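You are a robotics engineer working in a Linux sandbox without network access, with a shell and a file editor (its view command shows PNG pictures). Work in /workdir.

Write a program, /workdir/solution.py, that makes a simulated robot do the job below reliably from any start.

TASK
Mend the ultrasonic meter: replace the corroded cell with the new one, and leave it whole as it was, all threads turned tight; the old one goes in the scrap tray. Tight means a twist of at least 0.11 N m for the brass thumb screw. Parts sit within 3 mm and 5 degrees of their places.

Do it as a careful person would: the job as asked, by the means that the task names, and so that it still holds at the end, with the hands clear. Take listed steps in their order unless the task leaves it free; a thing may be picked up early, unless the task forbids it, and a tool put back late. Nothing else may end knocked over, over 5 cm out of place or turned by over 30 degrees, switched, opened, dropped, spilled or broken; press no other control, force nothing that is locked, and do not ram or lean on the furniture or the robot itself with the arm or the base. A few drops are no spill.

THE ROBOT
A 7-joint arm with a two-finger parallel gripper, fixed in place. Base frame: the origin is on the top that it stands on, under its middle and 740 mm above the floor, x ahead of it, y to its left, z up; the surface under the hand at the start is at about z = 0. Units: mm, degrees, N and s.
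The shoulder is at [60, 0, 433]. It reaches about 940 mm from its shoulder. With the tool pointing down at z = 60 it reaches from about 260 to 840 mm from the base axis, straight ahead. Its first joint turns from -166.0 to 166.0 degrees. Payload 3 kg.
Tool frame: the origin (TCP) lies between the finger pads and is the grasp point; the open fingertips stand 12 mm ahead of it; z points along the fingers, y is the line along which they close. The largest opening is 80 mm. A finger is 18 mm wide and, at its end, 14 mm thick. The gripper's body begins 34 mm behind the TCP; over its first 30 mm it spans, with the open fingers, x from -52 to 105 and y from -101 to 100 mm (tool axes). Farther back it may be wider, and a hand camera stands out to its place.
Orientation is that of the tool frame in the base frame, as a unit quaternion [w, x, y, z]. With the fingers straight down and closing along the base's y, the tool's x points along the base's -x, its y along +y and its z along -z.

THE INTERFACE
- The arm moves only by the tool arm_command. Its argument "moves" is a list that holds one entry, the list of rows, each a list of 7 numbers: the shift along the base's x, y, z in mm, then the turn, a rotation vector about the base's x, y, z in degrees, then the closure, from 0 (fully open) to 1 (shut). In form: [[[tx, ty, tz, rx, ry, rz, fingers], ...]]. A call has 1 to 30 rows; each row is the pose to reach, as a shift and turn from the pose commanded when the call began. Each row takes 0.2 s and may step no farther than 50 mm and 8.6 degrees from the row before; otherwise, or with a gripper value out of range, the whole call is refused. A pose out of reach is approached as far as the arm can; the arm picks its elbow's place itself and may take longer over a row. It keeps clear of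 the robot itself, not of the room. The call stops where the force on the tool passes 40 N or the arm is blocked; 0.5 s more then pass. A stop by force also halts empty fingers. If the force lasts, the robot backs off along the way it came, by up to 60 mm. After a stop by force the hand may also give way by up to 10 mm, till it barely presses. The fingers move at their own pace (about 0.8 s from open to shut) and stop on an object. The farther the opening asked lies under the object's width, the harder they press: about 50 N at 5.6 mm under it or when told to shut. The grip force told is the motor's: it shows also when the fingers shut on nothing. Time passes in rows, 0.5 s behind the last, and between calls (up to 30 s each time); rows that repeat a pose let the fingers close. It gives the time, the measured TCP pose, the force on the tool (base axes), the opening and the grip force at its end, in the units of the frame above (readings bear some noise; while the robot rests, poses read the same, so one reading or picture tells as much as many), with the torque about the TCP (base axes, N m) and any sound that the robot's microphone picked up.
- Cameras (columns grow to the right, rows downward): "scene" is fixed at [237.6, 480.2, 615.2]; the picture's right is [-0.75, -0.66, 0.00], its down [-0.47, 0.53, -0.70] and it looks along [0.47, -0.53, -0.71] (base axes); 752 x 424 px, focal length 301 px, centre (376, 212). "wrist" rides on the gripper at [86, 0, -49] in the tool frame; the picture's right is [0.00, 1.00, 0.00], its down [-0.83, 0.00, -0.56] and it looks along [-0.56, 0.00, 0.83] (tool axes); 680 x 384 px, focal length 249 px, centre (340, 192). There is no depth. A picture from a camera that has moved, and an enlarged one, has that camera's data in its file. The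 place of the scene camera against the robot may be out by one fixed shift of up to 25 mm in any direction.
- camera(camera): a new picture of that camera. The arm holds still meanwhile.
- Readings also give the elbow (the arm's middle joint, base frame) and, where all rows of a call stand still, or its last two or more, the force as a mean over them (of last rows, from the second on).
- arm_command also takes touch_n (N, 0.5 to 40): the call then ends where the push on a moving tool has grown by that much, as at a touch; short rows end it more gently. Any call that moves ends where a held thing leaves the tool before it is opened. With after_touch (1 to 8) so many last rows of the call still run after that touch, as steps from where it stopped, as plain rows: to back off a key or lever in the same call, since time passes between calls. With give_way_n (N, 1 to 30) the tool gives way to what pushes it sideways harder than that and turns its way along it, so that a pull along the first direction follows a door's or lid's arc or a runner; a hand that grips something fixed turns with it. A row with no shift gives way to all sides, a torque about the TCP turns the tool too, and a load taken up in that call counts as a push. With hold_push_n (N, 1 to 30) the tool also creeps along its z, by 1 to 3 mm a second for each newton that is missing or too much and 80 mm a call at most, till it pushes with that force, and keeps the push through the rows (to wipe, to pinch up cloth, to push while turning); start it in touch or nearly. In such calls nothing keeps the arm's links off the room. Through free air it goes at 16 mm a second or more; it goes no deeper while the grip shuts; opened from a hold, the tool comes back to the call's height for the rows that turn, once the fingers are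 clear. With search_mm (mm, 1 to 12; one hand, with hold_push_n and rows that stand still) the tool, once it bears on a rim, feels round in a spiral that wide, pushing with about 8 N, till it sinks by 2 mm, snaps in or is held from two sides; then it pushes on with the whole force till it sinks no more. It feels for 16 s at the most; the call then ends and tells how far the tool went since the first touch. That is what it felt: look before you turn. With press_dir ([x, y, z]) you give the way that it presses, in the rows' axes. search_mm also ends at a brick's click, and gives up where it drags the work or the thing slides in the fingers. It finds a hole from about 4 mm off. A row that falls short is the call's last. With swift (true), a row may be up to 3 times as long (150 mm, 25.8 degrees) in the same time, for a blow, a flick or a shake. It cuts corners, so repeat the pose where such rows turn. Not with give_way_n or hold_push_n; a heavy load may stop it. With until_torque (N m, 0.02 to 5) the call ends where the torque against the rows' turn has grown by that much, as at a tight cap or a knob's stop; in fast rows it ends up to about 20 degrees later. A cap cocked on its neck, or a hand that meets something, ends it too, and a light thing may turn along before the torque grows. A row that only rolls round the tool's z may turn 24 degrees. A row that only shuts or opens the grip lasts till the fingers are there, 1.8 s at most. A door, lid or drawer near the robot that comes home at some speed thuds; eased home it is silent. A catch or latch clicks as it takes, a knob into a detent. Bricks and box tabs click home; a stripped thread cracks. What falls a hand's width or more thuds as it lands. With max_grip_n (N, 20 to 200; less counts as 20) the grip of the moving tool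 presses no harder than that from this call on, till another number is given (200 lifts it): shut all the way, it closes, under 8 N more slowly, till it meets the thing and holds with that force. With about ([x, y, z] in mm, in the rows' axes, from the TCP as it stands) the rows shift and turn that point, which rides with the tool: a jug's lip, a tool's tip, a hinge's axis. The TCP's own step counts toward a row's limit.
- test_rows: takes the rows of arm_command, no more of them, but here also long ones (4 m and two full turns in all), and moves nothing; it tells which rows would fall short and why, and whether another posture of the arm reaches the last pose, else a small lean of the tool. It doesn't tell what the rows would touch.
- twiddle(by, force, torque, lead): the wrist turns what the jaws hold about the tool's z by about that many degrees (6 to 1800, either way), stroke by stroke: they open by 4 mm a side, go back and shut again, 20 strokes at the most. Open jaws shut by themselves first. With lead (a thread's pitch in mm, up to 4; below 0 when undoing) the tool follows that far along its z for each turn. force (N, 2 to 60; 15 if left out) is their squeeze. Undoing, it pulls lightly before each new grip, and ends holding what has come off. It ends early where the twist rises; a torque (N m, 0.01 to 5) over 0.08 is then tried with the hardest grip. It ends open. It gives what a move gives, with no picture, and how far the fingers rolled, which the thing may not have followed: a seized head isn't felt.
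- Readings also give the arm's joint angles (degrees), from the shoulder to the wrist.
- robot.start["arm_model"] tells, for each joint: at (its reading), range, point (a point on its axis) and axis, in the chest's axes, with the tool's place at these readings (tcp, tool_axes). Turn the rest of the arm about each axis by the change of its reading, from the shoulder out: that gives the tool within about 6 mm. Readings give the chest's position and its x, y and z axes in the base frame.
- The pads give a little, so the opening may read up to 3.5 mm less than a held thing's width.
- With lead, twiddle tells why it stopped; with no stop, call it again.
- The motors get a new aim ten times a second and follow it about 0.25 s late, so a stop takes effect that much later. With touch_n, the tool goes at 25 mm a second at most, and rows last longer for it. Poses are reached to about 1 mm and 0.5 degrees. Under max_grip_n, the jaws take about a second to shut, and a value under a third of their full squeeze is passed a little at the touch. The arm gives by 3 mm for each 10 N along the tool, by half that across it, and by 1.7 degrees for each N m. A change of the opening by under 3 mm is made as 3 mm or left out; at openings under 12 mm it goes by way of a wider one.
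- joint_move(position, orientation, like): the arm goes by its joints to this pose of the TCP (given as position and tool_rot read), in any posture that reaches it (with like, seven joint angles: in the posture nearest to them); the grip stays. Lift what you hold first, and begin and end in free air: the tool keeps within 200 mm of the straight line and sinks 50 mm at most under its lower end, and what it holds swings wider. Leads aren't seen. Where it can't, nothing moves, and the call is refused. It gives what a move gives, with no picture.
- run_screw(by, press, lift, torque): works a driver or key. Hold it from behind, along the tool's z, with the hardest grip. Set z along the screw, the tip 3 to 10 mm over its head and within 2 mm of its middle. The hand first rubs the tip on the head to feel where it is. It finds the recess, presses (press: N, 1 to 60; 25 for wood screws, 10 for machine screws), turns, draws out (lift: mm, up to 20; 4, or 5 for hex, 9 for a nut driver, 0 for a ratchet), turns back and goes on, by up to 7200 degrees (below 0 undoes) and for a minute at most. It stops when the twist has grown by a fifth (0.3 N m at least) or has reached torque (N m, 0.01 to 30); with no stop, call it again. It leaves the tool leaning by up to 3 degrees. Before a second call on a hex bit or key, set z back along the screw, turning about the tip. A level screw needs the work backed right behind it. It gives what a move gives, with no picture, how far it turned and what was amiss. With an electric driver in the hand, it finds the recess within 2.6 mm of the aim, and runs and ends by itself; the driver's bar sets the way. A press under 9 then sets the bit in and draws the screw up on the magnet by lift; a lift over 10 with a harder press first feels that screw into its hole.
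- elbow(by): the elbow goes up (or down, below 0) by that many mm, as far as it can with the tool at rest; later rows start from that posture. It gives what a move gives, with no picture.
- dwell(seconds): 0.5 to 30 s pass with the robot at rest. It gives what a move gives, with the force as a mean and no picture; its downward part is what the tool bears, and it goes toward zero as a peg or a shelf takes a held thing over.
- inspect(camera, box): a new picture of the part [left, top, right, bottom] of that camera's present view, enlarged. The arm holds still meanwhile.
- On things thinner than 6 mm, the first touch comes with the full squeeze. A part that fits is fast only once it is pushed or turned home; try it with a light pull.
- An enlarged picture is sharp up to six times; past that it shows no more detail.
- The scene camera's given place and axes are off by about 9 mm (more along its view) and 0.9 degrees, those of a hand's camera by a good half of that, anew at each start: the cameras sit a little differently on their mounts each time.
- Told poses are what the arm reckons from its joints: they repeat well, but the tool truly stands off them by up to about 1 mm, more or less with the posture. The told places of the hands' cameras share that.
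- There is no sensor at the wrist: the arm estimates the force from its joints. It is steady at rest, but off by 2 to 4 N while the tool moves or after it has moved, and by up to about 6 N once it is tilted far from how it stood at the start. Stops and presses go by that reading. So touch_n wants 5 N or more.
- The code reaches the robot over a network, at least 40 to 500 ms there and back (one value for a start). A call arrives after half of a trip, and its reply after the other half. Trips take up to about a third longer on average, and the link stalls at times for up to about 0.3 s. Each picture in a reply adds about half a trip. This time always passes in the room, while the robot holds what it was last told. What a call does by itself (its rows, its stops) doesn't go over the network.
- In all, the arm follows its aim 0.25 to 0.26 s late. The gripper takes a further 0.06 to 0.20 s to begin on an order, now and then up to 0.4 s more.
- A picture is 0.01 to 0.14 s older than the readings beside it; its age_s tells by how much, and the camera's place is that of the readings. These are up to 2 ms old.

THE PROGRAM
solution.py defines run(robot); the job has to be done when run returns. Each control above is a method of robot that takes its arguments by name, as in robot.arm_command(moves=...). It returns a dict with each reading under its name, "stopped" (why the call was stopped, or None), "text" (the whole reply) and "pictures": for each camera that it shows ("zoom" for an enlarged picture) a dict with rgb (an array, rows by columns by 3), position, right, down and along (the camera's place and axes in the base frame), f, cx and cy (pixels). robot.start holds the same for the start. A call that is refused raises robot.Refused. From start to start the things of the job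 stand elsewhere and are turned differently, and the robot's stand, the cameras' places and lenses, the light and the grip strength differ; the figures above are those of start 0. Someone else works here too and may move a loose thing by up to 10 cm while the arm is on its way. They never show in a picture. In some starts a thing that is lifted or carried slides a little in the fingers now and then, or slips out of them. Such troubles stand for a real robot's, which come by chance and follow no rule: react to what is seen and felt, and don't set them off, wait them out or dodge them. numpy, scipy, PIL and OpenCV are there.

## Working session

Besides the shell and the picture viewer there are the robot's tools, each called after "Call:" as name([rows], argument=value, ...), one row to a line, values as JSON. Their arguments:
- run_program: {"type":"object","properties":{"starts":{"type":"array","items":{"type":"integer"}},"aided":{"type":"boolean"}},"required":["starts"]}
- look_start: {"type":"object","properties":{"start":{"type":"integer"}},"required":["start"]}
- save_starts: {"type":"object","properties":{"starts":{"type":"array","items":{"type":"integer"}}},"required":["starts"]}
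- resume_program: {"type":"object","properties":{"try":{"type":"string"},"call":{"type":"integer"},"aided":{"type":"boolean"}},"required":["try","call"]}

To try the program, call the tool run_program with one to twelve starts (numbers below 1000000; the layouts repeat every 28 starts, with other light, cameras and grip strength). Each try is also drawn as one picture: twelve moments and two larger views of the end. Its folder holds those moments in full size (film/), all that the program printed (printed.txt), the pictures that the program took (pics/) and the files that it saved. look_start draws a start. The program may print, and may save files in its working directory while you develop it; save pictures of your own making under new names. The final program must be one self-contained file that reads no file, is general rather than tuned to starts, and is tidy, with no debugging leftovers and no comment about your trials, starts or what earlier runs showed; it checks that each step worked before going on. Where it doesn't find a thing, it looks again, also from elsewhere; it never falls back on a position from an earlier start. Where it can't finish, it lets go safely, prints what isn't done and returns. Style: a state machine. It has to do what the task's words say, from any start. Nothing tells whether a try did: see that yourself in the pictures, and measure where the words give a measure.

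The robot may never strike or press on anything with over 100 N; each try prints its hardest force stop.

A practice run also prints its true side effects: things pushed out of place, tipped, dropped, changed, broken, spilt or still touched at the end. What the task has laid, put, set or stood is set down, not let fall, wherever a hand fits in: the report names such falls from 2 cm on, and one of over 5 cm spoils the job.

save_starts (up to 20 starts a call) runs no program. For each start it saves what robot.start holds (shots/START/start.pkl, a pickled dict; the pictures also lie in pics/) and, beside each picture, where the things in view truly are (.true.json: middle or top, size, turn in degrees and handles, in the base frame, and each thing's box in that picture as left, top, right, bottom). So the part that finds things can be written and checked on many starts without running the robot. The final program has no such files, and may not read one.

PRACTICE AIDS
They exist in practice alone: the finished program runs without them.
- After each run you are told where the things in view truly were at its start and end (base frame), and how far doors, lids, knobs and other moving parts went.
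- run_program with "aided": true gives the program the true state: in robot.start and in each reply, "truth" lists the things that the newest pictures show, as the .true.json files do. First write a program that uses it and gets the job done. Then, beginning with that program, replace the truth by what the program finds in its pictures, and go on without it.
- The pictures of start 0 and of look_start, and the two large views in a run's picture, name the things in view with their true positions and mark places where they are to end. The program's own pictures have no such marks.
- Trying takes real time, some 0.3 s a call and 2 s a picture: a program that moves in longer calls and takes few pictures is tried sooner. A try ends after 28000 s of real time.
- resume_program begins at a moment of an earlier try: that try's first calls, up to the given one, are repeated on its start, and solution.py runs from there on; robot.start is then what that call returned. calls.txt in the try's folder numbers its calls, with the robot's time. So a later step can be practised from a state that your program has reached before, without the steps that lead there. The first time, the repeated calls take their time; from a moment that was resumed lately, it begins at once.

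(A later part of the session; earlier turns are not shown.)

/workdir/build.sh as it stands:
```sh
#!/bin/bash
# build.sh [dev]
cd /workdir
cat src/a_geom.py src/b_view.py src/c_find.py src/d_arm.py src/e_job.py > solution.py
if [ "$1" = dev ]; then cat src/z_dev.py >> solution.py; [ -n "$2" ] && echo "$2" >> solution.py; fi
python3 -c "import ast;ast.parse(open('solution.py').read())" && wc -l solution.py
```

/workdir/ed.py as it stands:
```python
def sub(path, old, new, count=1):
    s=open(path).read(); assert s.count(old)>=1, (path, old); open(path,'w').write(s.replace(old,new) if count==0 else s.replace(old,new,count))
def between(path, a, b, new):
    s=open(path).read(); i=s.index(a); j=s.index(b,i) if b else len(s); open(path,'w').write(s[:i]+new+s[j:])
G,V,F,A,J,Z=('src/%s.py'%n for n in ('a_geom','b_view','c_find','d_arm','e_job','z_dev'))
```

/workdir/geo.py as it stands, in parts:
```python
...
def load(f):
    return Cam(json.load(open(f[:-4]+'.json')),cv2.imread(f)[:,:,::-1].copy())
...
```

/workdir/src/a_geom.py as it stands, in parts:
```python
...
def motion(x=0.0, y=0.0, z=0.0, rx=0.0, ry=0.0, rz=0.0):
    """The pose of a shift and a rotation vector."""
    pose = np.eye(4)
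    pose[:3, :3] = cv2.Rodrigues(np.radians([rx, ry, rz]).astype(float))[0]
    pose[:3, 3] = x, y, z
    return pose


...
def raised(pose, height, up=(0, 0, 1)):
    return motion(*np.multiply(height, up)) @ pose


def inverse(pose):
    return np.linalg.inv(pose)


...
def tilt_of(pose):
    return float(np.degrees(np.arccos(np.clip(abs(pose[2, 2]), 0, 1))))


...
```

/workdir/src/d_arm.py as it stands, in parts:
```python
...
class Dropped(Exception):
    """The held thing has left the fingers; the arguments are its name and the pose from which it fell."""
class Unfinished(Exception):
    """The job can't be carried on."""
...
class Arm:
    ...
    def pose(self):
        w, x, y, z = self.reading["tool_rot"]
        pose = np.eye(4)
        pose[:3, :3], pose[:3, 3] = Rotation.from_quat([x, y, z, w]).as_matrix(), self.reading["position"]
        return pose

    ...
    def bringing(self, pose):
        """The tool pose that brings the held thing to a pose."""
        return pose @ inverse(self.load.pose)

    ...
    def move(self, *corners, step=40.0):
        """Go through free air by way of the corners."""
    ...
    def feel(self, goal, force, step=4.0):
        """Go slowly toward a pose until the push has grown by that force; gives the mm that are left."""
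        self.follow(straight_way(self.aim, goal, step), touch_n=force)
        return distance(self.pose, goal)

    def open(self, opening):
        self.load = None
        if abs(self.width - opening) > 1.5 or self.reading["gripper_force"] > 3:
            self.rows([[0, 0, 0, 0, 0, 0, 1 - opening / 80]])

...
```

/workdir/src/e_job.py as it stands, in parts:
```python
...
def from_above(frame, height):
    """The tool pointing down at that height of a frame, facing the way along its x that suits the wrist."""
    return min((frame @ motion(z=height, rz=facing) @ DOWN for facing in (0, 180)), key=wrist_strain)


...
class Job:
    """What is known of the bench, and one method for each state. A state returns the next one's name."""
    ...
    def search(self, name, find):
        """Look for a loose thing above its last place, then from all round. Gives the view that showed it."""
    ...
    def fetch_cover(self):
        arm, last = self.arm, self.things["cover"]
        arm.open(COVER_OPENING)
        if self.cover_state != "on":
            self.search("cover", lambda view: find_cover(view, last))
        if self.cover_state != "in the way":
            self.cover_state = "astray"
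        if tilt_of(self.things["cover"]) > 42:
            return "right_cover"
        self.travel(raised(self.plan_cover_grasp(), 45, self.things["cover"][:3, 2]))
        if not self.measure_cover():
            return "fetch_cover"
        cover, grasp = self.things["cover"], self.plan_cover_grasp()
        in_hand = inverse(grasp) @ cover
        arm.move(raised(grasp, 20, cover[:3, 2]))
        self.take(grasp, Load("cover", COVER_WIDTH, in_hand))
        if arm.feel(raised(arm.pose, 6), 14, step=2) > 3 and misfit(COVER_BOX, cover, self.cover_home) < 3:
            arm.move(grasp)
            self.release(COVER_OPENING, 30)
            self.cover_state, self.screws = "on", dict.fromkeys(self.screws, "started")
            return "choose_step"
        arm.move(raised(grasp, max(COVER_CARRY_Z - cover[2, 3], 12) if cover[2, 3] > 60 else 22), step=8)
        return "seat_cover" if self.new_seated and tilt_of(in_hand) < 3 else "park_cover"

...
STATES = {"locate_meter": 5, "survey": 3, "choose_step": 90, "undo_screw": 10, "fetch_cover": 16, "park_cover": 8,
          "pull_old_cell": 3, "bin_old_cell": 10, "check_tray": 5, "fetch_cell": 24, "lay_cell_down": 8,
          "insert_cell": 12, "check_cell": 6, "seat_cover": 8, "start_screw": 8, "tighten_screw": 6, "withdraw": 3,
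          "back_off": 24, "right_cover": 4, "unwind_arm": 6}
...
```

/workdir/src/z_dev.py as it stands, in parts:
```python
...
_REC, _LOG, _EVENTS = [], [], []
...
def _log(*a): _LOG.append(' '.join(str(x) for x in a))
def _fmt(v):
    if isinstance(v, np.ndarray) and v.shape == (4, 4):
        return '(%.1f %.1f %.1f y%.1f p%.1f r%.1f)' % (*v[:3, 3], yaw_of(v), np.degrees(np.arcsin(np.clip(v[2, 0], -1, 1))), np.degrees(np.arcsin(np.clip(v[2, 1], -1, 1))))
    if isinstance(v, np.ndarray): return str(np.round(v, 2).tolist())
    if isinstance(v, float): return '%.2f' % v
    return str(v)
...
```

```bash
cd /workdir && cat preset.py; cat > x_side2.py <<'E'

import random,os; _R=random.Random(os.urandom(8))
STATES.update(fetch_cover=60,park_cover=30,seat_cover=20,back_off=80,right_cover=20)
_N=[]; _ec=Job.ease_cover
def _tip(self,goal):
    arm=self.arm
    if goal[2,3]>100 and len(_N)<6 and _EVENTS.count('right_cover')<3 and tilt_of(arm.load.pose)<5:
        _N.append(1)
        y=_R.uniform(34,44)
        _ec(self,self.meter@motion(y=y,z=112))
        arm.move(arm.bringing(self.meter@motion(y=y,z=112)@motion(rx=-32)),step=6)
        _EVENTS.append('[drop]'); pose=arm.held; arm.open(80); _log('     DROP',_fmt(inverse(self.meter)@pose)); raise Dropped('cover',pose)
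    _ec(self,goal)
Job.ease_cover=_tip
def _end(self): raise Unfinished('test over')
Job.pull_old_cell=_end
E
./build.sh dev "$(cat x_side2.py)"
```

```text
# preset.py RUN START : prints the dev line that restores the job state after both screws are loose
import sys,pickle,re,numpy as np
d='runs/%s_start%s'%tuple(sys.argv[1:3]); r=pickle.load(open(d+'/rec.pkl','rb')); t=open(d+'/log.txt').read()
m=re.search(r'new=\(([-\d.]+) ([-\d.]+) ([-\d.]+) y([-\d.]+)',t); x,y,z,a=map(float,m.groups()); a=np.radians(a)
cell=[[np.cos(a),-np.sin(a),0,x],[np.sin(a),np.cos(a),0,y],[0,0,1,z],[0,0,0,1]]
P=dict(meter=r['meter'],leaflet=r['leaflet'],mount=r['mount'],cast=r['cast'],tray=r['things']['scrap tray'],cell=cell)
print('_PRESET=',{k:np.array(v,float).tolist() for k,v in P.items()})
print('import random,os; _R=random.Random(os.urandom(8))')
1808 solution.py
```

Call:
run_program(starts=[532,534,541,542], aided=true)

```text
start 532: the program ran to its end; ended at 313 s after 149 calls; force stops 0; side effects: none; picture: runs/052_start532/film.png
truly, at the start (base frame, mm): white battery cover middle [540.0, 192.0, 92.0], turned 180.0 degrees; new cell middle [378.0, 320.0, 9.0], turned -49.0 degrees; brass thumb screw middle [584.0, 192.0, 97.0], turned -180.0 degrees; brass thumb screw middle [496.0, 192.0, 97.0], turned -180.0 degrees; scrap tray top [770.0, 70.0, 4.0], turned 0.0 degrees; leaflet middle [461.0, -140.0, 133.0], turned 178.0 degrees; scrap tray middle [770.0, 70.0, 15.0], turned 180.0 degrees
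truly, at the end (base frame, mm): white battery cover middle [540.0, 135.0, 98.0], turned -180.0 degrees; new cell middle [378.0, 320.0, 9.0], turned -49.0 degrees; brass thumb screw middle [584.0, 135.0, 108.0], turned 21.0 degrees; brass thumb screw middle [496.0, 134.0, 108.0], turned 11.0 degrees; corroded cell middle [540.0, 192.0, 91.0], turned 180.0 degrees; scrap tray top [770.0, 70.0, 4.0], turned 0.0 degrees; leaflet middle [461.0, -140.0, 133.0], turned 178.0 degrees; scrap tray middle [770.0, 70.0, 15.0], turned 180.0 degrees
Stopped: test over. Not done: the old cell is not in the scrap tray; the new cell is not in the meter; the cover is not on the meter; the thumb screws are not tight.
L S u u fC pC [drop] !Dropped(cover) BACK fC pC [drop] !Dropped(cover) BACK fC pC [drop] !Dropped(cover) BACK fC pC pull !Unfinished(test over)

start 534: the program ran to its end; ended at 265 s after 132 calls; force stops 0; side effects: none; picture: runs/052_start534/film.png
truly, at the start (base frame, mm): white battery cover middle [540.0, 292.0, 92.0], turned 180.0 degrees; new cell middle [341.0, 415.0, 9.0], turned -106.0 degrees; brass thumb screw middle [584.0, 292.0, 97.0], turned -180.0 degrees; brass thumb screw middle [496.0, 292.0, 97.0], turned -180.0 degrees; scrap tray top [770.0, 170.0, 4.0], turned 0.0 degrees; leaflet middle [508.0, -28.0, 133.0], turned -172.0 degrees
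truly, at the end (base frame, mm): white battery cover middle [540.0, 235.0, 98.0], turned -180.0 degrees; new cell middle [341.0, 415.0, 9.0], turned -106.0 degrees; brass thumb screw middle [584.0, 236.0, 108.0], turned 34.0 degrees; brass thumb screw middle [496.0, 236.0, 108.0], turned 14.0 degrees; corroded cell middle [540.0, 292.0, 91.0], turned 180.0 degrees; scrap tray top [770.0, 170.0, 4.0], turned 0.0 degrees; leaflet middle [508.0, -28.0, 133.0], turned -172.0 degrees; scrap tray middle [770.0, 170.0, 15.0], turned 180.0 degrees
Stopped: test over. Not done: the old cell is not in the scrap tray; the new cell is not in the meter; the cover is not on the meter; the thumb screws are not tight.
L S u u fC pC [drop] !Dropped(cover) BACK fC pC [drop] !Dropped(cover) BACK fC pC pull !Unfinished(test over)

start 541: the program ran to its end; ended at 264 s after 115 calls; force stops 0; side effects: none; picture: runs/052_start541/film.png
truly, at the start (base frame, mm): white battery cover middle [490.0, 292.0, 92.0], turned 180.0 degrees; new cell middle [310.0, 410.0, 9.0], turned -10.0 degrees; brass thumb screw middle [534.0, 292.0, 97.0], turned -180.0 degrees; brass thumb screw middle [446.0, 292.0, 97.0], turned -180.0 degrees; scrap tray top [720.0, 170.0, 4.0], turned 0.0 degrees
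truly, at the end (base frame, mm): white battery cover middle [490.0, 235.0, 98.0], turned 180.0 degrees; new cell middle [310.0, 410.0, 9.0], turned -10.0 degrees; brass thumb screw middle [534.0, 236.0, 108.0], turned 14.0 degrees; brass thumb screw middle [446.0, 234.0, 108.0], turned 14.0 degrees; corroded cell middle [490.0, 292.0, 91.0], turned 180.0 degrees; scrap tray top [720.0, 170.0, 4.0], turned 0.0 degrees; leaflet middle [448.0, -46.0, 133.0], turned -177.0 degrees; scrap tray middle [720.0, 170.0, 15.0], turned 180.0 degrees
Stopped: test over. Not done: the old cell is not in the scrap tray; the new cell is not in the meter; the cover is not on the meter; the thumb screws are not tight.
L S u u fC pC [drop] !Dropped(cover) BACK fC pC pull !Unfinished(test over)

start 542: the program ran to its end; ended at 277 s after 132 calls; force stops 0; side effects: none; picture: runs/052_start542/film.png
truly, at the start (base frame, mm): white battery cover middle [490.0, 342.0, 92.0], turned 180.0 degrees; new cell middle [331.0, 400.0, 9.0], turned -146.0 degrees; brass thumb screw middle [534.0, 342.0, 97.0], turned -180.0 degrees; brass thumb screw middle [446.0, 342.0, 97.0], turned -180.0 degrees; scrap tray top [720.0, 220.0, 4.0], turned 0.0 degrees; leaflet middle [616.0, 12.0, 133.0], turned 177.0 degrees
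truly, at the end (base frame, mm): white battery cover middle [490.0, 285.0, 98.0], turned -180.0 degrees; new cell middle [331.0, 400.0, 9.0], turned -146.0 degrees; brass thumb screw middle [534.0, 284.0, 108.0], turned 15.0 degrees; brass thumb screw middle [446.0, 284.0, 108.0], turned 16.0 degrees; corroded cell middle [490.0, 342.0, 91.0], turned 180.0 degrees; scrap tray top [720.0, 220.0, 4.0], turned 0.0 degrees; scrap tray middle [720.0, 220.0, 15.0], turned 180.0 degrees; leaflet middle [616.0, 12.0, 133.0], turned 177.0 degrees
Stopped: test over. Not done: the old cell is not in the scrap tray; the new cell is not in the meter; the cover is not on the meter; the thumb screws are not tight.
L S u u fC pC [drop] !Dropped(cover) BACK fC pC [drop] !Dropped(cover) BACK fC pC pull !Unfinished(test over)
```

```bash
cd /workdir && cat > x_side2.py <<'E'

import random,os; _R=random.Random(os.urandom(8))
STATES.update(fetch_cover=60,park_cover=30,seat_cover=20,back_off=80,right_cover=20)
_N=[]; _ec=Job.ease_cover
def _tip(self,goal):
    arm=self.arm
    if goal[2,3]>100 and len(_N)<3:
        _N.append(1)
        y=_R.uniform(26,34)
        _ec(self,self.meter@motion(y=y,z=114))
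        arm.move(arm.bringing(self.meter@motion(y=y,z=114)@motion(rx=-30)),step=6)
        arm.move(arm.bringing(self.meter@motion(y=y,z=107)@motion(rx=-56)),step=6)
        _EVENTS.append('[drop]'); pose=arm.held; arm.open(80); _log('     DROP',_fmt(inverse(self.meter)@pose))
        arm.move(arm.pose@motion(z=-50)); arm.move(from_above(self.meter,200)); self.cover_state='astray'
        raise Dropped('cover',self.meter@motion(y=y,z=108))
    _ec(self,goal)
Job.ease_cover=_tip
def _end(self): raise Unfinished('test over')
Job.pull_old_cell=_end
E
./build.sh dev "$(cat x_side2.py)"
```

```text
1811 solution.py
```

Call:
run_program(starts=[532,534,541], aided=true)

```text
start 532: the program ran to its end; ended at 341 s after 170 calls; force stops 3, the hardest at 50 N; side effects: none; picture: runs/053_start532/film.png
truly, at the start (base frame, mm): white battery cover middle [540.0, 192.0, 92.0], turned 180.0 degrees; new cell middle [378.0, 320.0, 9.0], turned -49.0 degrees; brass thumb screw middle [584.0, 192.0, 97.0], turned -180.0 degrees; brass thumb screw middle [496.0, 192.0, 97.0], turned -180.0 degrees; scrap tray top [770.0, 70.0, 4.0], turned 0.0 degrees; leaflet middle [461.0, -140.0, 133.0], turned 178.0 degrees; scrap tray middle [770.0, 70.0, 15.0], turned 180.0 degrees
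truly, at the end (base frame, mm): white battery cover middle [540.0, 135.0, 98.0], turned 180.0 degrees; new cell middle [378.0, 320.0, 9.0], turned -49.0 degrees; brass thumb screw middle [584.0, 136.0, 108.0], turned 14.0 degrees; brass thumb screw middle [496.0, 136.0, 108.0], turned 13.0 degrees; corroded cell middle [540.0, 192.0, 91.0], turned 180.0 degrees; scrap tray top [770.0, 70.0, 4.0], turned 0.0 degrees; leaflet middle [461.0, -140.0, 133.0], turned 178.0 degrees; scrap tray middle [770.0, 70.0, 15.0], turned 180.0 degrees
Stopped: test over. Not done: the old cell is not in the scrap tray; the new cell is not in the meter; the cover is not on the meter; the thumb screws are not tight.
L S u u fC !Dropped(cover) BACK fC pC [drop] !Dropped(cover) BACK fC pC [drop] !Dropped(cover) BACK fC pC [drop] !Dropped(cover) BACK fC pC pull !Unfinished(test over)

start 534: the program ran to its end; ended at 300 s after 157 calls; force stops 2, the hardest at 48 N; side effects: none; picture: runs/053_start534/film.png
truly, at the start (base frame, mm): white battery cover middle [540.0, 292.0, 92.0], turned 180.0 degrees; new cell middle [341.0, 415.0, 9.0], turned -106.0 degrees; brass thumb screw middle [584.0, 292.0, 97.0], turned -180.0 degrees; brass thumb screw middle [496.0, 292.0, 97.0], turned -180.0 degrees; scrap tray top [770.0, 170.0, 4.0], turned 0.0 degrees; leaflet middle [508.0, -28.0, 133.0], turned -172.0 degrees
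truly, at the end (base frame, mm): white battery cover middle [540.0, 235.0, 98.0], turned 180.0 degrees; new cell middle [341.0, 415.0, 9.0], turned -106.0 degrees; brass thumb screw middle [584.0, 234.0, 108.0], turned 15.0 degrees; brass thumb screw middle [496.0, 234.0, 108.0], turned 15.0 degrees; corroded cell middle [540.0, 292.0, 91.0], turned 180.0 degrees; scrap tray top [770.0, 170.0, 4.0], turned 0.0 degrees; leaflet middle [508.0, -28.0, 133.0], turned -172.0 degrees; scrap tray middle [770.0, 170.0, 15.0], turned 180.0 degrees
Stopped: test over. Not done: the old cell is not in the scrap tray; the new cell is not in the meter; the cover is not on the meter; the thumb screws are not tight.
L S u u fC pC [drop] !Stuck(the arm fell short) unwind_arm !Stuck(the arm fell short) unwind_arm fC pC [drop] !Blocked(stopped in row 3: the arm was blocked; the commanded pose is) BACK fC pC [drop] !Blocked(stopped in row 2: the arm was blocked (forearm on something ) BACK fC pC pull !Unfinished(test over)

start 541: the program ran to its end; ended at 338 s after 159 calls; force stops 2, the hardest at 48 N; side effects: none; picture: runs/053_start541/film.png
truly, at the start (base frame, mm): white battery cover middle [490.0, 292.0, 92.0], turned 180.0 degrees; new cell middle [310.0, 410.0, 9.0], turned -10.0 degrees; brass thumb screw middle [534.0, 292.0, 97.0], turned -180.0 degrees; brass thumb screw middle [446.0, 292.0, 97.0], turned -180.0 degrees; scrap tray top [720.0, 170.0, 4.0], turned 0.0 degrees
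truly, at the end (base frame, mm): white battery cover middle [490.0, 235.0, 98.0], turned 180.0 degrees; new cell middle [310.0, 410.0, 9.0], turned -10.0 degrees; brass thumb screw middle [534.0, 234.0, 108.0], turned 16.0 degrees; brass thumb screw middle [446.0, 236.0, 108.0], turned 17.0 degrees; corroded cell middle [490.0, 292.0, 91.0], turned 180.0 degrees; scrap tray top [720.0, 170.0, 4.0], turned 0.0 degrees; leaflet middle [448.0, -46.0, 133.0], turned -177.0 degrees; scrap tray middle [720.0, 170.0, 15.0], turned 180.0 degrees
Stopped: test over. Not done: the old cell is not in the scrap tray; the new cell is not in the meter; the cover is not on the meter; the thumb screws are not tight.
L S u u fC pC [drop] !Dropped(cover) BACK fC pC [drop] !Stuck(the arm fell short) unwind_arm !Stuck(the arm fell short) unwind_arm fC pC [drop] !Dropped(cover) BACK fC pC pull !Unfinished(test over)
```

```bash
cd /workdir && cat > x_side.py <<'E'

import random,os; _R=random.Random(os.urandom(8))
STATES.update(fetch_cover=60,park_cover=30,seat_cover=20,back_off=80,right_cover=20)
_N=[]; _ec=Job.ease_cover
def _tip(self,goal):
    arm=self.arm
    if goal[2,3]>100 and len(_N)<8:
        _N.append(1)
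        _ec(self,self.meter@motion(y=_R.uniform(22,28),z=_R.uniform(111,117)))
        _EVENTS.append('[drop]'); pose=arm.held; arm.open(66); _log('     DROP',_fmt(inverse(self.meter)@pose)); raise Dropped('cover',pose)
    _ec(self,goal)
Job.ease_cover=_tip
def _end(self): raise Unfinished('test over')
Job.pull_old_cell=_end
E
./build.sh dev "$(cat x_side.py)"; cat > drops.sh <<'E'
for s in runs/$1_start*; do echo "## $s"; grep 'DROP\|find_cover\|== right\|!! [BSU]' $s/log.txt | sed 's/ *[0-9.]* find_cover/ f/; s/TRUE ery cover//' | cut -c1-130 | awk '/DROP/{printf "\n%s",$3; next} {printf " | %s",$0}' | sed 's/  */ /g; s/([^)]*y[^)]* r\([-0-9.]*\))/r\1/g' | cut -c1-330; echo; done
E
```

```text
1806 solution.py
```

Call:
run_program(starts=[532,536,541,543], aided=true)

```text
start 532: the program ran to its end; ended at 489 s after 238 calls; force stops 1, the hardest at 44 N; side effects: none; picture: runs/054_start532/film.png
truly, at the start (base frame, mm): white battery cover middle [540.0, 192.0, 92.0], turned 180.0 degrees; new cell middle [378.0, 320.0, 9.0], turned -49.0 degrees; brass thumb screw middle [584.0, 192.0, 97.0], turned -180.0 degrees; brass thumb screw middle [496.0, 192.0, 97.0], turned -180.0 degrees; scrap tray top [770.0, 70.0, 4.0], turned 0.0 degrees; leaflet middle [461.0, -140.0, 133.0], turned 178.0 degrees; scrap tray middle [770.0, 70.0, 15.0], turned 180.0 degrees
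truly, at the end (base frame, mm): white battery cover middle [526.0, 55.0, 14.0], turned 153.0 degrees; new cell middle [378.0, 320.0, 9.0], turned -49.0 degrees; brass thumb screw middle [630.0, 45.0, 9.0], turned 37.0 degrees; brass thumb screw middle [466.0, -16.0, 9.0], turned 57.0 degrees; corroded cell middle [540.0, 192.0, 91.0], turned -180.0 degrees; scrap tray top [770.0, 70.0, 4.0], turned 0.0 degrees; scrap tray middle [770.0, 70.0, 15.0], turned 180.0 degrees; leaflet middle [461.0, -140.0, 133.0], turned 178.0 degrees
Stopped: the cover was not found. Not done: the old cell is not in the scrap tray; the new cell is not in the meter; the cover is not on the meter; the thumb screws are not tight.
L S u u fC pC [drop] !Dropped(cover) BACK fC pC [drop] !Dropped(cover) BACK fC pC [drop] !Dropped(cover) BACK fC right_cover BACK fC pC [drop] !Dropped(cover) BACK fC right_cover BACK fC pC [drop] !Dropped(cover) BACK fC right_cover BACK fC !Blocked(stopped in row 3: the force on the tool passed its limit at ) BACK pC [drop] !Dropped(cover) BACK fC pC [drop] !Dropped(cover) BACK fC !Unfinished(the cover was not found)

start 536: the program ran to its end; ended at 442 s after 256 calls; force stops 0; side effects: none; picture: runs/054_start536/film.png
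truly, at the start (base frame, mm): white battery cover middle [458.0, 235.0, 92.0], turned -135.0 degrees; new cell middle [250.0, 278.0, 9.0], turned 114.0 degrees; brass thumb screw middle [489.0, 266.0, 97.0], turned -135.0 degrees; brass thumb screw middle [427.0, 204.0, 97.0], turned -135.0 degrees; scrap tray top [707.0, 311.0, 4.0], turned 45.0 degrees; leaflet middle [703.0, 11.0, 133.0], turned -139.0 degrees
truly, at the end (base frame, mm): white battery cover middle [499.0, 195.0, 98.0], turned -135.0 degrees; new cell middle [250.0, 278.0, 9.0], turned 114.0 degrees; brass thumb screw middle [529.0, 226.0, 108.0], turned 60.0 degrees; brass thumb screw middle [467.0, 164.0, 108.0], turned 61.0 degrees; corroded cell middle [458.0, 235.0, 91.0], turned -135.0 degrees; scrap tray top [707.0, 311.0, 4.0], turned 45.0 degrees; leaflet middle [703.0, 11.0, 133.0], turned -139.0 degrees; scrap tray middle [707.0, 311.0, 15.0], turned -135.0 degrees
Stopped: test over. Not done: the old cell is not in the scrap tray; the new cell is not in the meter; the cover is not on the meter; the thumb screws are not tight.
L S u u fC pC [drop] !Dropped(cover) BACK fC right_cover BACK fC pC [drop] !Dropped(cover) BACK fC right_cover BACK fC pC [drop] !Dropped(cover) BACK fC right_cover BACK fC pC [drop] !Dropped(cover) BACK fC right_cover BACK fC pC [drop] !Dropped(cover) BACK fC right_cover BACK fC pC [drop] !Dropped(cover) BACK fC pC [drop] !Dropped(cover) BACK fC pC [drop] !Dropped(cover) BACK fC pC pull !Unfinished(test over)

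start 541: the program ran to its end; ended at 452 s after 238 calls; force stops 1, the hardest at 44 N; side effects: none; picture: runs/054_start541/film.png
truly, at the start (base frame, mm): white battery cover middle [490.0, 292.0, 92.0], turned 180.0 degrees; new cell middle [310.0, 410.0, 9.0], turned -10.0 degrees; brass thumb screw middle [534.0, 292.0, 97.0], turned -180.0 degrees; brass thumb screw middle [446.0, 292.0, 97.0], turned -180.0 degrees; scrap tray top [720.0, 170.0, 4.0], turned 0.0 degrees
truly, at the end (base frame, mm): white battery cover middle [489.0, 234.0, 98.0], turned -180.0 degrees; new cell middle [310.0, 410.0, 9.0], turned -10.0 degrees; brass thumb screw middle [533.0, 235.0, 108.0], turned 21.0 degrees; brass thumb screw middle [445.0, 235.0, 108.0], turned 22.0 degrees; corroded cell middle [490.0, 292.0, 91.0], turned 180.0 degrees; scrap tray top [720.0, 170.0, 4.0], turned 0.0 degrees; leaflet middle [448.0, -46.0, 133.0], turned -177.0 degrees; scrap tray middle [720.0, 170.0, 15.0], turned 180.0 degrees
Stopped: test over. Not done: the old cell is not in the scrap tray; the new cell is not in the meter; the cover is not on the meter; the thumb screws are not tight.
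L S u u fC pC [drop] !Dropped(cover) BACK fC right_cover BACK fC pC [drop] !Dropped(cover) BACK fC pC [drop] !Dropped(cover) BACK fC pC [drop] !Dropped(cover) BACK fC pC [drop] !Dropped(cover) BACK fC pC [drop] !Dropped(cover) BACK fC pC [drop] !Dropped(cover) BACK fC right_cover BACK fC !Blocked(stopped in row 3: the force on the tool passed its limit at ) BACK pC [drop] !Dropped(cover) BACK fC pC pull !Unfinished(test over)

start 543: the program ran to its end; ended at 403 s after 195 calls; force stops 0; side effects: none; picture: runs/054_start543/film.png
truly, at the start (base frame, mm): white battery cover middle [158.0, 490.0, 92.0], turned -90.0 degrees; new cell middle [184.0, 333.0, 12.0], turned -27.0 degrees; brass thumb screw middle [158.0, 534.0, 97.0], turned -90.0 degrees; brass thumb screw middle [158.0, 446.0, 97.0], turned -90.0 degrees; scrap tray top [280.0, 720.0, 4.0], turned 90.0 degrees
truly, at the end (base frame, mm): white battery cover middle [159.0, 489.0, 92.0], turned -90.0 degrees; new cell middle [184.0, 333.0, 12.0], turned -27.0 degrees; brass thumb screw middle [293.0, 378.0, 9.0], turned 125.0 degrees; brass thumb screw middle [346.0, 416.0, 9.0], turned -93.0 degrees; scrap tray top [280.0, 720.0, 4.0], turned 90.0 degrees; scrap tray middle [280.0, 720.0, 15.0], turned -90.0 degrees; leaflet middle [475.0, 431.0, 133.0], turned -81.0 degrees
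Stopped: the cover was not found. Not done: the old cell is not in the scrap tray; the new cell is not in the meter; the cover is not on the meter; the thumb screws are not tight.
L S u u fC pC [drop] !Dropped(cover) BACK fC right_cover BACK fC pC [drop] !Dropped(cover) BACK fC pC [drop] !Dropped(cover) BACK fC pC [drop] !Dropped(cover) BACK fC pC [drop] !Dropped(cover) BACK fC !Unfinished(the cover was not found)
```

```bash
cd /workdir && bash drops.sh 054
```

```text
## runs/054_start532

25.8 | f r-15.4 [539.0, 154.0, 104.0] y-179.0 t16
27.6 | f r-15.1 [540.0, 152.0, 104.0] y-177.0 t16
22.2 | f r-88.9 [540.0, 151.0, 107.0] y-180.0 t90 | 271.5 == right_cover (call 126) | f r-0.0 [540.0, 192.0, 92.0] y-180.0 t0
22.1 | f r-89.8 [541.0, 153.0, 107.0] y179.0 t90 | 308.8 == right_cover (call 148) | f r-0.0 [540.0, 191.0, 92.0] y-180.0 t0
22.9 | f r-89.0 [540.0, 152.0, 107.0] y-179.0 t90 | 345.8 == right_cover (call 170) | f r0.7 [540.0, 192.0, 92.0] y-180.0 t0 | !! Blocked ('stopped in row 3: the force on the tool passed its limit at 44 N (the readings are from after the stop); the c
26.9 | f r-15.4 [541.0, 152.0, 104.0] y175.0 t16
26.2 | f None [526.0, 55.0, 14.0] y153.0 t0 | f None [526.0, 55.0, 14.0] y153.0 t0 | f None [526.0, 55.0, 14.0] y153.0 t0 | f None [526.0, 55.0, 14.0] y153.0 t0 | f None [526.0, 55.0, 14.0] y153.0 t0 | f None [526.0, 55.0, 14.0] y153.0 t0 | f None [526.0, 55.0, 14.0] y153.0 t0 | f None [526.0, 55.0, 14.0] y153.0 t0 | f None [526

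## runs/054_start536

23.3 | f r-89.6 [487.0, 204.0, 107.0] y-135.0 t90 | 205.5 == right_cover (call 94) | f r-0.0 [458.0, 234.0, 92.0] y-135.0 t0
23.8 | f r-89.5 [488.0, 205.0, 107.0] y-136.0 t90 | 239.9 == right_cover (call 116) | f r-0.0 [459.0, 235.0, 92.0] y-135.0 t0
25.2 | f r-87.2 [489.0, 203.0, 107.0] y-135.0 t90 | 272.2 == right_cover (call 138) | f r0.0 [458.0, 235.0, 92.0] y-135.0 t0
23.8 | f r-89.7 [489.0, 206.0, 107.0] y-136.0 t90 | 305.1 == right_cover (call 160) | f r-0.0 [459.0, 234.0, 92.0] y-135.0 t0
23.6 | f r-89.2 [488.0, 205.0, 107.0] y-136.0 t90 | 340.6 == right_cover (call 182) | f r0.0 [458.0, 235.0, 92.0] y-135.0 t0
27.4 | f r0.1 [485.0, 206.0, 98.0] y-135.0 t0
27.0 | f r0.0 [486.0, 207.0, 98.0] y-136.0 t0
26.7 | f r0.0 [488.0, 207.0, 98.0] y-134.0 t0 | !! Unfinished ('test over',) at ['_end:1805']

## runs/054_start541

24.7 | f r-89.7 [488.0, 249.0, 107.0] y179.0 t90 | 227.3 == right_cover (call 94) | f r0.0 [490.0, 291.0, 92.0] y-180.0 t0
24.3 | f r-15.9 [489.0, 255.0, 104.0] y-180.0 t16
26.7 | f r0.0 [489.0, 250.0, 98.0] y180.0 t0
22.3 | f r-17.3 [491.0, 259.0, 104.0] y-175.0 t18
23.2 | f r-20.7 [491.0, 264.0, 105.0] y178.0 t21
27.0 | f r-19.5 [490.0, 262.0, 105.0] y-180.0 t19
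23.2 | f r-89.4 [490.0, 252.0, 107.0] y180.0 t90 | 384.5 == right_cover (call 196) | f r-0.0 [490.0, 292.0, 92.0] y180.0 t0 | !! Blocked ('stopped in row 3: the force on the tool passed its limit at 44 N (the readings are from after the stop); the c
23.6 | f r-0.1 [488.0, 251.0, 102.0] y179.0 t10 | !! Unfinished ('test over',) at ['_end:1805']

## runs/054_start543

26.2 | f r-89.0 [199.0, 489.0, 107.0] y-88.0 t90 | 224.2 == right_cover (call 94) | f r-0.0 [157.0, 490.0, 92.0] y-90.0 t0
25.5 | f r0.0 [200.0, 489.0, 98.0] y-90.0 t0
25.5 | f r-1.4 [199.0, 491.0, 102.0] y-90.0 t10
26.9 | f r6.9 [197.0, 490.0, 98.0] y-90.0 t0
22.7 | f None [159.0, 489.0, 92.0] y-90.0 t0 | f None [159.0, 489.0, 92.0] y-90.0 t0 | f None [159.0, 489.0, 92.0] y-90.0 t0 | f None [159.0, 489.0, 92.0] y-90.0 t0 | f None [159.0, 489.0, 92.0] y-90.0 t0 | f None [159.0, 489.0, 92.0] y-90.0 t0 | f None [159.0, 489.0, 92.0] y-90.0 t0 | f None [159.0, 489.0, 92.0] y-90.0 t0 | f N
```

```bash
cd /workdir && for s in 532 541; do grep -B6 -A8 'passed its limit' runs/054_start$s/log.txt | grep -v '!! Dr' | cut -c1-220 | head -16; echo; done
```

```text
 345.8 find_cover (539.4 165.6 107.8 y-179.4 p0.5 r-89.0)   TRUE ery cover [540.0, 152.0, 107.0] y-179.0 t90
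 345.8 == right_cover (call 170)
 359.1 == back_off (call 173)
 360.9 == fetch_cover (call 174)
 362.5 find_cover (537.9 189.8 81.0 y179.8 p-1.9 r0.7)   TRUE ery cover [540.0, 192.0, 92.0] y-180.0 t0
 365.1 fit_cover (539.7 190.4 78.0 y179.9 p0.1 r-0.1) guess (537.9 189.8 81.0 y179.8 p-1.9 r0.7)   TRUE ery cover [540.0, 192.0, 92.0] y-180.0 t0
     #183 arm_command t373.8 p[540.3, 191.2, 106.0] F[-0.7, -1.0, 0.2] w44.2 g45.2 J7 -9 stopped in row 3: the force on the tool passed its limit at 44 N (the  
       !! Blocked ('stopped in row 3: the force on the tool passed its limit at 44 N (the readings are from after the stop); the commanded pose is now the measured one',) at ['fetch_cover:1403', 'move:941']
 373.8 == back_off (call 183)
 373.8 == park_cover (call 183)
 373.8 fit_cover (539.8 190.3 82.6 y-179.8 p1.9 r-0.2) guess (540.3 191.3 83.0 y179.9 p0.1 r-0.3)   TRUE ery cover [540.0, 191.0, 97.0] y-180.0 t2
 378.9 fit_cover (539.8 163.9 113.1 y-179.7 p0.4 r-0.2) guess (539.7 163.3 113.6 y-180.0 p0.2 r0.2)   TRUE ery cover [540.0, 164.0, 128.0] y-180.0 t0
     DROP (0.3 26.9 113.1 y0.4 p0.4 r-0.2)
 380.5 == back_off (call 188)
 382.3 == fetch_cover (call 189)

 384.5 find_cover (490.1 264.9 106.5 y179.4 p0.6 r-89.4)   TRUE ery cover [490.0, 252.0, 107.0] y180.0 t90
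 384.5 == right_cover (call 196)
 395.2 == back_off (call 199)
 397.0 == fetch_cover (call 200)
 398.6 find_cover (490.3 290.5 77.9 y179.9 p0.1 r-0.0)   TRUE ery cover [490.0, 292.0, 92.0] y180.0 t0
 401.7 fit_cover (490.5 290.8 77.5 y179.9 p0.1 r0.3) guess (490.3 290.5 77.9 y179.9 p0.1 r-0.0)   TRUE ery cover [490.0, 292.0, 92.0] y180.0 t0
     #209 arm_command t410.5 p[490.4, 290.6, 105.1] F[-0.1, 0.3, -1.8] w44.4 g37.7 J7 -4 stopped in row 3: the force on the tool passed its limit at 44 N (the  
       !! Blocked ('stopped in row 3: the force on the tool passed its limit at 44 N (the readings are from after the stop); the commanded pose is now the measured one',) at ['fetch_cover:1403', 'move:941']
 410.5 == back_off (call 209)
 410.5 == park_cover (call 209)
 410.5 fit_cover (490.3 290.2 81.6 y179.8 p0.2 r0.3) guess (490.4 290.4 82.1 y179.7 p0.1 r0.6)   TRUE ery cover [490.0, 291.0, 96.0] y180.0 t0
 415.4 fit_cover (489.8 267.0 115.5 y179.9 p0.4 r0.2) guess (489.6 266.8 115.7 y179.8 p0.4 r0.3)   TRUE ery cover [489.0, 268.0, 130.0] y180.0 t0
     DROP (0.3 23.6 115.5 y-0.0 p0.4 r0.2)
 417.4 == back_off (call 214)
 419.3 == fetch_cover (call 215)
```

```bash
cd /workdir && python3 - <<'E'
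from ed import *
sub(J,'''arm.feel(raised(arm.pose, 6), 14, step=2) > 3 and''','''arm.feel(raised(arm.pose, 12), 14, step=2.5) > 4 and''')
E
sed -i 's/_R.uniform(22,28),z=_R.uniform(111,117)/_R.uniform(22,25),z=_R.uniform(109,112)/' x_side.py; ./build.sh dev "$(cat x_side.py)"
```

```text
1806 solution.py
```

Call:
run_program(starts=[532,541,544,545], aided=true)

```text
start 532: the program ran to its end; ended at 652 s after 346 calls; force stops 0; side effects: none; picture: runs/055_start532/film.png
truly, at the start (base frame, mm): white battery cover middle [540.0, 192.0, 92.0], turned 180.0 degrees; new cell middle [378.0, 320.0, 9.0], turned -49.0 degrees; brass thumb screw middle [584.0, 192.0, 97.0], turned -180.0 degrees; brass thumb screw middle [496.0, 192.0, 97.0], turned -180.0 degrees; scrap tray top [770.0, 70.0, 4.0], turned 0.0 degrees; leaflet middle [461.0, -140.0, 133.0], turned 178.0 degrees; scrap tray middle [770.0, 70.0, 15.0], turned 180.0 degrees
truly, at the end (base frame, mm): white battery cover middle [540.0, 135.0, 98.0], turned -180.0 degrees; new cell middle [378.0, 320.0, 9.0], turned -49.0 degrees; brass thumb screw middle [584.0, 134.0, 108.0], turned -22.0 degrees; brass thumb screw middle [496.0, 135.0, 108.0], turned -11.0 degrees; corroded cell middle [540.0, 192.0, 91.0], turned 180.0 degrees; scrap tray top [770.0, 70.0, 4.0], turned 0.0 degrees; leaflet middle [461.0, -140.0, 133.0], turned 178.0 degrees; scrap tray middle [770.0, 70.0, 15.0], turned 180.0 degrees
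Stopped: test over. Not done: the old cell is not in the scrap tray; the new cell is not in the meter; the cover is not on the meter; the thumb screws are not tight.
L S u u fC pC [drop] !Dropped(cover) BACK fC right_cover BACK fC u u fC pC [drop] !Dropped(cover) BACK fC pC [drop] !Dropped(cover) BACK fC pC [drop] !Dropped(cover) BACK fC right_cover BACK fC u u fC pC [drop] !Dropped(cover) BACK fC right_cover BACK fC u u fC pC [drop] !Dropped(cover) BACK fC pC [drop] !Dropped(cover) BACK fC pC [drop] !Dropped(cover) BACK fC pC slid9 pull !Unfinished(test over)

start 541: the program ran to its end; ended at 345 s after 141 calls; force stops 0; side effects: none; picture: runs/055_start541/film.png
truly, at the start (base frame, mm): white battery cover middle [490.0, 292.0, 92.0], turned 180.0 degrees; new cell middle [310.0, 410.0, 9.0], turned -10.0 degrees; brass thumb screw middle [534.0, 292.0, 97.0], turned -180.0 degrees; brass thumb screw middle [446.0, 292.0, 97.0], turned -180.0 degrees; scrap tray top [720.0, 170.0, 4.0], turned 0.0 degrees
truly, at the end (base frame, mm): white battery cover middle [490.0, 263.0, 113.0], turned 180.0 degrees; new cell middle [310.0, 410.0, 9.0], turned -10.0 degrees; brass thumb screw middle [534.0, 259.0, 109.0], turned -11.0 degrees; brass thumb screw middle [446.0, 260.0, 109.0], turned -9.0 degrees; corroded cell middle [490.0, 292.0, 91.0], turned 180.0 degrees; scrap tray top [720.0, 170.0, 4.0], turned 0.0 degrees; scrap tray middle [720.0, 170.0, 15.0], turned 180.0 degrees; leaflet middle [448.0, -46.0, 133.0], turned -177.0 degrees
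Stopped: the cover was not found. Not done: the old cell is not in the scrap tray; the new cell is not in the meter; the cover is not on the meter; the thumb screws are not tight.
L S u u fC pC [drop] !Dropped(cover) BACK fC right_cover BACK fC !Blocked(the fingers find no room at the cover) BACK fC !Unfinished(the cover was not found)

start 544: the program ran to its end; ended at 726 s after 380 calls; force stops 0; side effects: none; picture: runs/055_start544/film.png
truly, at the start (base frame, mm): white battery cover middle [588.0, -104.0, 92.0], turned 135.0 degrees; new cell middle [507.0, 23.0, 11.0], turned 6.0 degrees; brass thumb screw middle [619.0, -136.0, 97.0], turned 135.0 degrees; brass thumb screw middle [557.0, -73.0, 97.0], turned 135.0 degrees; scrap tray top [665.0, -353.0, 4.0], turned -45.0 degrees; leaflet middle [441.0, -408.0, 133.0], turned 128.0 degrees; scrap tray middle [665.0, -353.0, 15.0], turned 135.0 degrees
truly, at the end (base frame, mm): white battery cover middle [588.0, -105.0, 92.0], turned 135.0 degrees; new cell middle [507.0, 23.0, 11.0], turned 6.0 degrees; brass thumb screw middle [619.0, -136.0, 101.0], turned -31.0 degrees; brass thumb screw middle [557.0, -74.0, 101.0], turned -174.0 degrees; scrap tray top [665.0, -353.0, 4.0], turned -45.0 degrees; scrap tray middle [665.0, -353.0, 15.0], turned 135.0 degrees; leaflet middle [441.0, -408.0, 133.0], turned 128.0 degrees
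Stopped: the step undo_screw failed again and again. Not done: the old cell is not in the scrap tray; the new cell is not in the meter; the thumb screws are not tight.
L S u u fC pC [drop] !Dropped(cover) BACK fC right_cover BACK fC u u fC pC [drop] !Dropped(cover) BACK fC right_cover BACK fC u u fC pC [drop] !Dropped(cover) BACK fC pC [drop] !Dropped(cover) BACK fC right_cover BACK fC u u fC pC [drop] !Dropped(cover) BACK fC pC [drop] !Dropped(cover) BACK fC right_cover BACK fC u u fC pC [drop] !Dropped(cover) BACK fC right_cover BACK fC

start 545: the program ran to its end; ended at 541 s after 285 calls; force stops 0; side effects: none; picture: runs/055_start545/film.png
truly, at the start (base frame, mm): white battery cover middle [458.0, 305.0, 92.0], turned -135.0 degrees; new cell middle [284.0, 197.0, 9.0], turned 94.0 degrees; brass thumb screw middle [489.0, 336.0, 97.0], turned -135.0 degrees; brass thumb screw middle [427.0, 274.0, 97.0], turned -135.0 degrees; scrap tray top [707.0, 382.0, 4.0], turned 45.0 degrees; leaflet middle [581.0, 24.0, 133.0], turned -127.0 degrees
truly, at the end (base frame, mm): white battery cover middle [534.0, 210.0, 14.0], turned -142.0 degrees; new cell middle [284.0, 197.0, 9.0], turned 94.0 degrees; brass thumb screw middle [685.0, 270.0, 9.0], turned -101.0 degrees; brass thumb screw middle [538.0, 159.0, 24.0], turned -98.0 degrees; corroded cell middle [458.0, 305.0, 91.0], turned -135.0 degrees; scrap tray top [707.0, 382.0, 4.0], turned 45.0 degrees; scrap tray middle [707.0, 382.0, 15.0], turned -135.0 degrees; leaflet middle [581.0, 24.0, 133.0], turned -127.0 degrees
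Stopped: the cover was not found. Not done: the old cell is not in the scrap tray; the new cell is not in the meter; the cover is not on the meter; the thumb screws are not tight.
L S u u fC pC [drop] !Dropped(cover) BACK fC pC [drop] !Dropped(cover) BACK fC right_cover BACK fC u u fC pC [drop] !Dropped(cover) BACK fC right_cover BACK fC u u fC pC [drop] !Dropped(cover) BACK fC pC [drop] !Dropped(cover) BACK fC !Unfinished(the cover was not found)
```

```bash
cd /workdir && bash drops.sh 055 | cut -c1-200
```

```text
## runs/055_start532

23.9 | f r-89.4 [538.0, 149.0, 107.0] y180.0 t90 | 223.9 == right_cover (call 94) | f r1.1 [540.0, 192.0, 92.0] y-180.0 t0
23.4 | f r-15.9 [540.0, 156.0, 104.0] y-180.0 t17
24.1 | f r-22.0 [540.0, 167.0, 106.0] y179.0 t22
21.7 | f r-89.5 [539.0, 151.0, 107.0] y-177.0 t90 | 373.6 == right_cover (call 184) | f r0.9 [540.0, 192.0, 92.0] y-180.0 t0
22.2 | f r-88.8 [539.0, 152.0, 107.0] y-179.0 t90 | 464.7 == right_cover (call 236) | f r-0.1 [540.0, 192.0, 92.0] y-179.0 t0
24.1 | f r-14.0 [540.0, 153.0, 104.0] y174.0 t17
23.4 | f r-15.9 [539.0, 154.0, 104.0] y178.0 t16
23.2 | f r-0.5 [538.0, 163.0, 105.0] y-179.0 t20 | !! Unfinished ('test over',) at ['_end:1805']

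## runs/055_start541

23.8 | f None [490.0, 248.0, 110.0] y-180.0 t134 | f None [490.0, 248.0, 110.0] y-180.0 t134 | f r-83.2 [490.0, 248.0, 110.0] y-180.0 t134 | 238.0 == right_cover (call 98) | f None [490.0, 263.0, 113.

## runs/055_start544

23.0 | f r-89.3 [558.0, -133.0, 107.0] y135.0 t90 | 223.5 == right_cover (call 94) | f r-0.0 [588.0, -105.0, 92.0] y135.0 t0
22.1 | f r-89.4 [560.0, -133.0, 107.0] y134.0 t90 | 327.1 == right_cover (call 152) | f r-0.1 [588.0, -105.0, 92.0] y135.0 t0
25.2 | f r-9.4 [558.0, -135.0, 101.0] y137.0 t9
21.9 | f r-89.3 [559.0, -132.0, 107.0] y137.0 t90 | 478.1 == right_cover (call 238) | f r-0.0 [588.0, -104.0, 92.0] y135.0 t0
23.7 | f r-22.5 [572.0, -120.0, 106.0] y136.0 t23
23.6 | f r-89.7 [559.0, -134.0, 107.0] y135.0 t90 | 604.4 == right_cover (call 312) | f r-0.0 [589.0, -105.0, 92.0] y135.0 t0
22.4 | f r-89.6 [561.0, -132.0, 107.0] y135.0 t90 | 695.1 == right_cover (call 364) | f r-0.0 [588.0, -104.0, 92.0] y135.0 t0

## runs/055_start545

22.7 | f r-20.4 [478.0, 285.0, 105.0] y-135.0 t20
22.8 | f r-89.6 [487.0, 276.0, 107.0] y-136.0 t90 | 225.6 == right_cover (call 110) | f r-0.0 [459.0, 305.0, 92.0] y-135.0 t0
23.8 | f r-89.6 [488.0, 276.0, 107.0] y-135.0 t90 | 330.5 == right_cover (call 174) | f r-0.0 [458.0, 306.0, 92.0] y-135.0 t0
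24.4 | f r-11.3 [486.0, 276.0, 102.0] y-135.0 t11
23.3 | f None [534.0, 210.0, 14.0] y-142.0 t0 | f None [534.0, 210.0, 14.0] y-142.0 t0 | f None [534.0, 210.0, 14.0] y-142.0 t0 | f None [534.0, 210.0, 14.0] y-142.0 t0 | f None [534.0, 210.0, 14.0] y
```

```bash
cd /workdir && sed -i 's/_R.uniform(22,25),z=_R.uniform(109,112)/_R.uniform(19,27),z=104.5/' x_side.py; ./build.sh dev "$(cat x_side.py)
COVER_CARRY_Z=104.5"; grep -h -A1 "fit_cover" runs/0{35,37,48,49,50,55}*/log.txt | python3 -c "
import sys,re
for l in sys.stdin:
    m=re.search(r'fit_cover \(([-\d.]+) ([-\d.]+) ([-\d.]+) y[-\d.]+ p([-\d.]+) r[-\d.]+\) guess \(([-\d.]+) ([-\d.]+) ([-\d.]+) y[-\d.]+ p([-\d.]+)',l)
    if m:
        a=list(map(float,m.groups())); d=[a[i]-a[i+4] for i in range(4)]
        if a[6]>105 and a[6]<110 and max(map(abs,d[:3]))>2.5: print([round(x,1) for x in d])
" | head -20
```

```text
1807 solution.py
[-2.9, 2.6, -6.3, -0.1]
[-0.3, -0.3, -6.2, 0.0]
```

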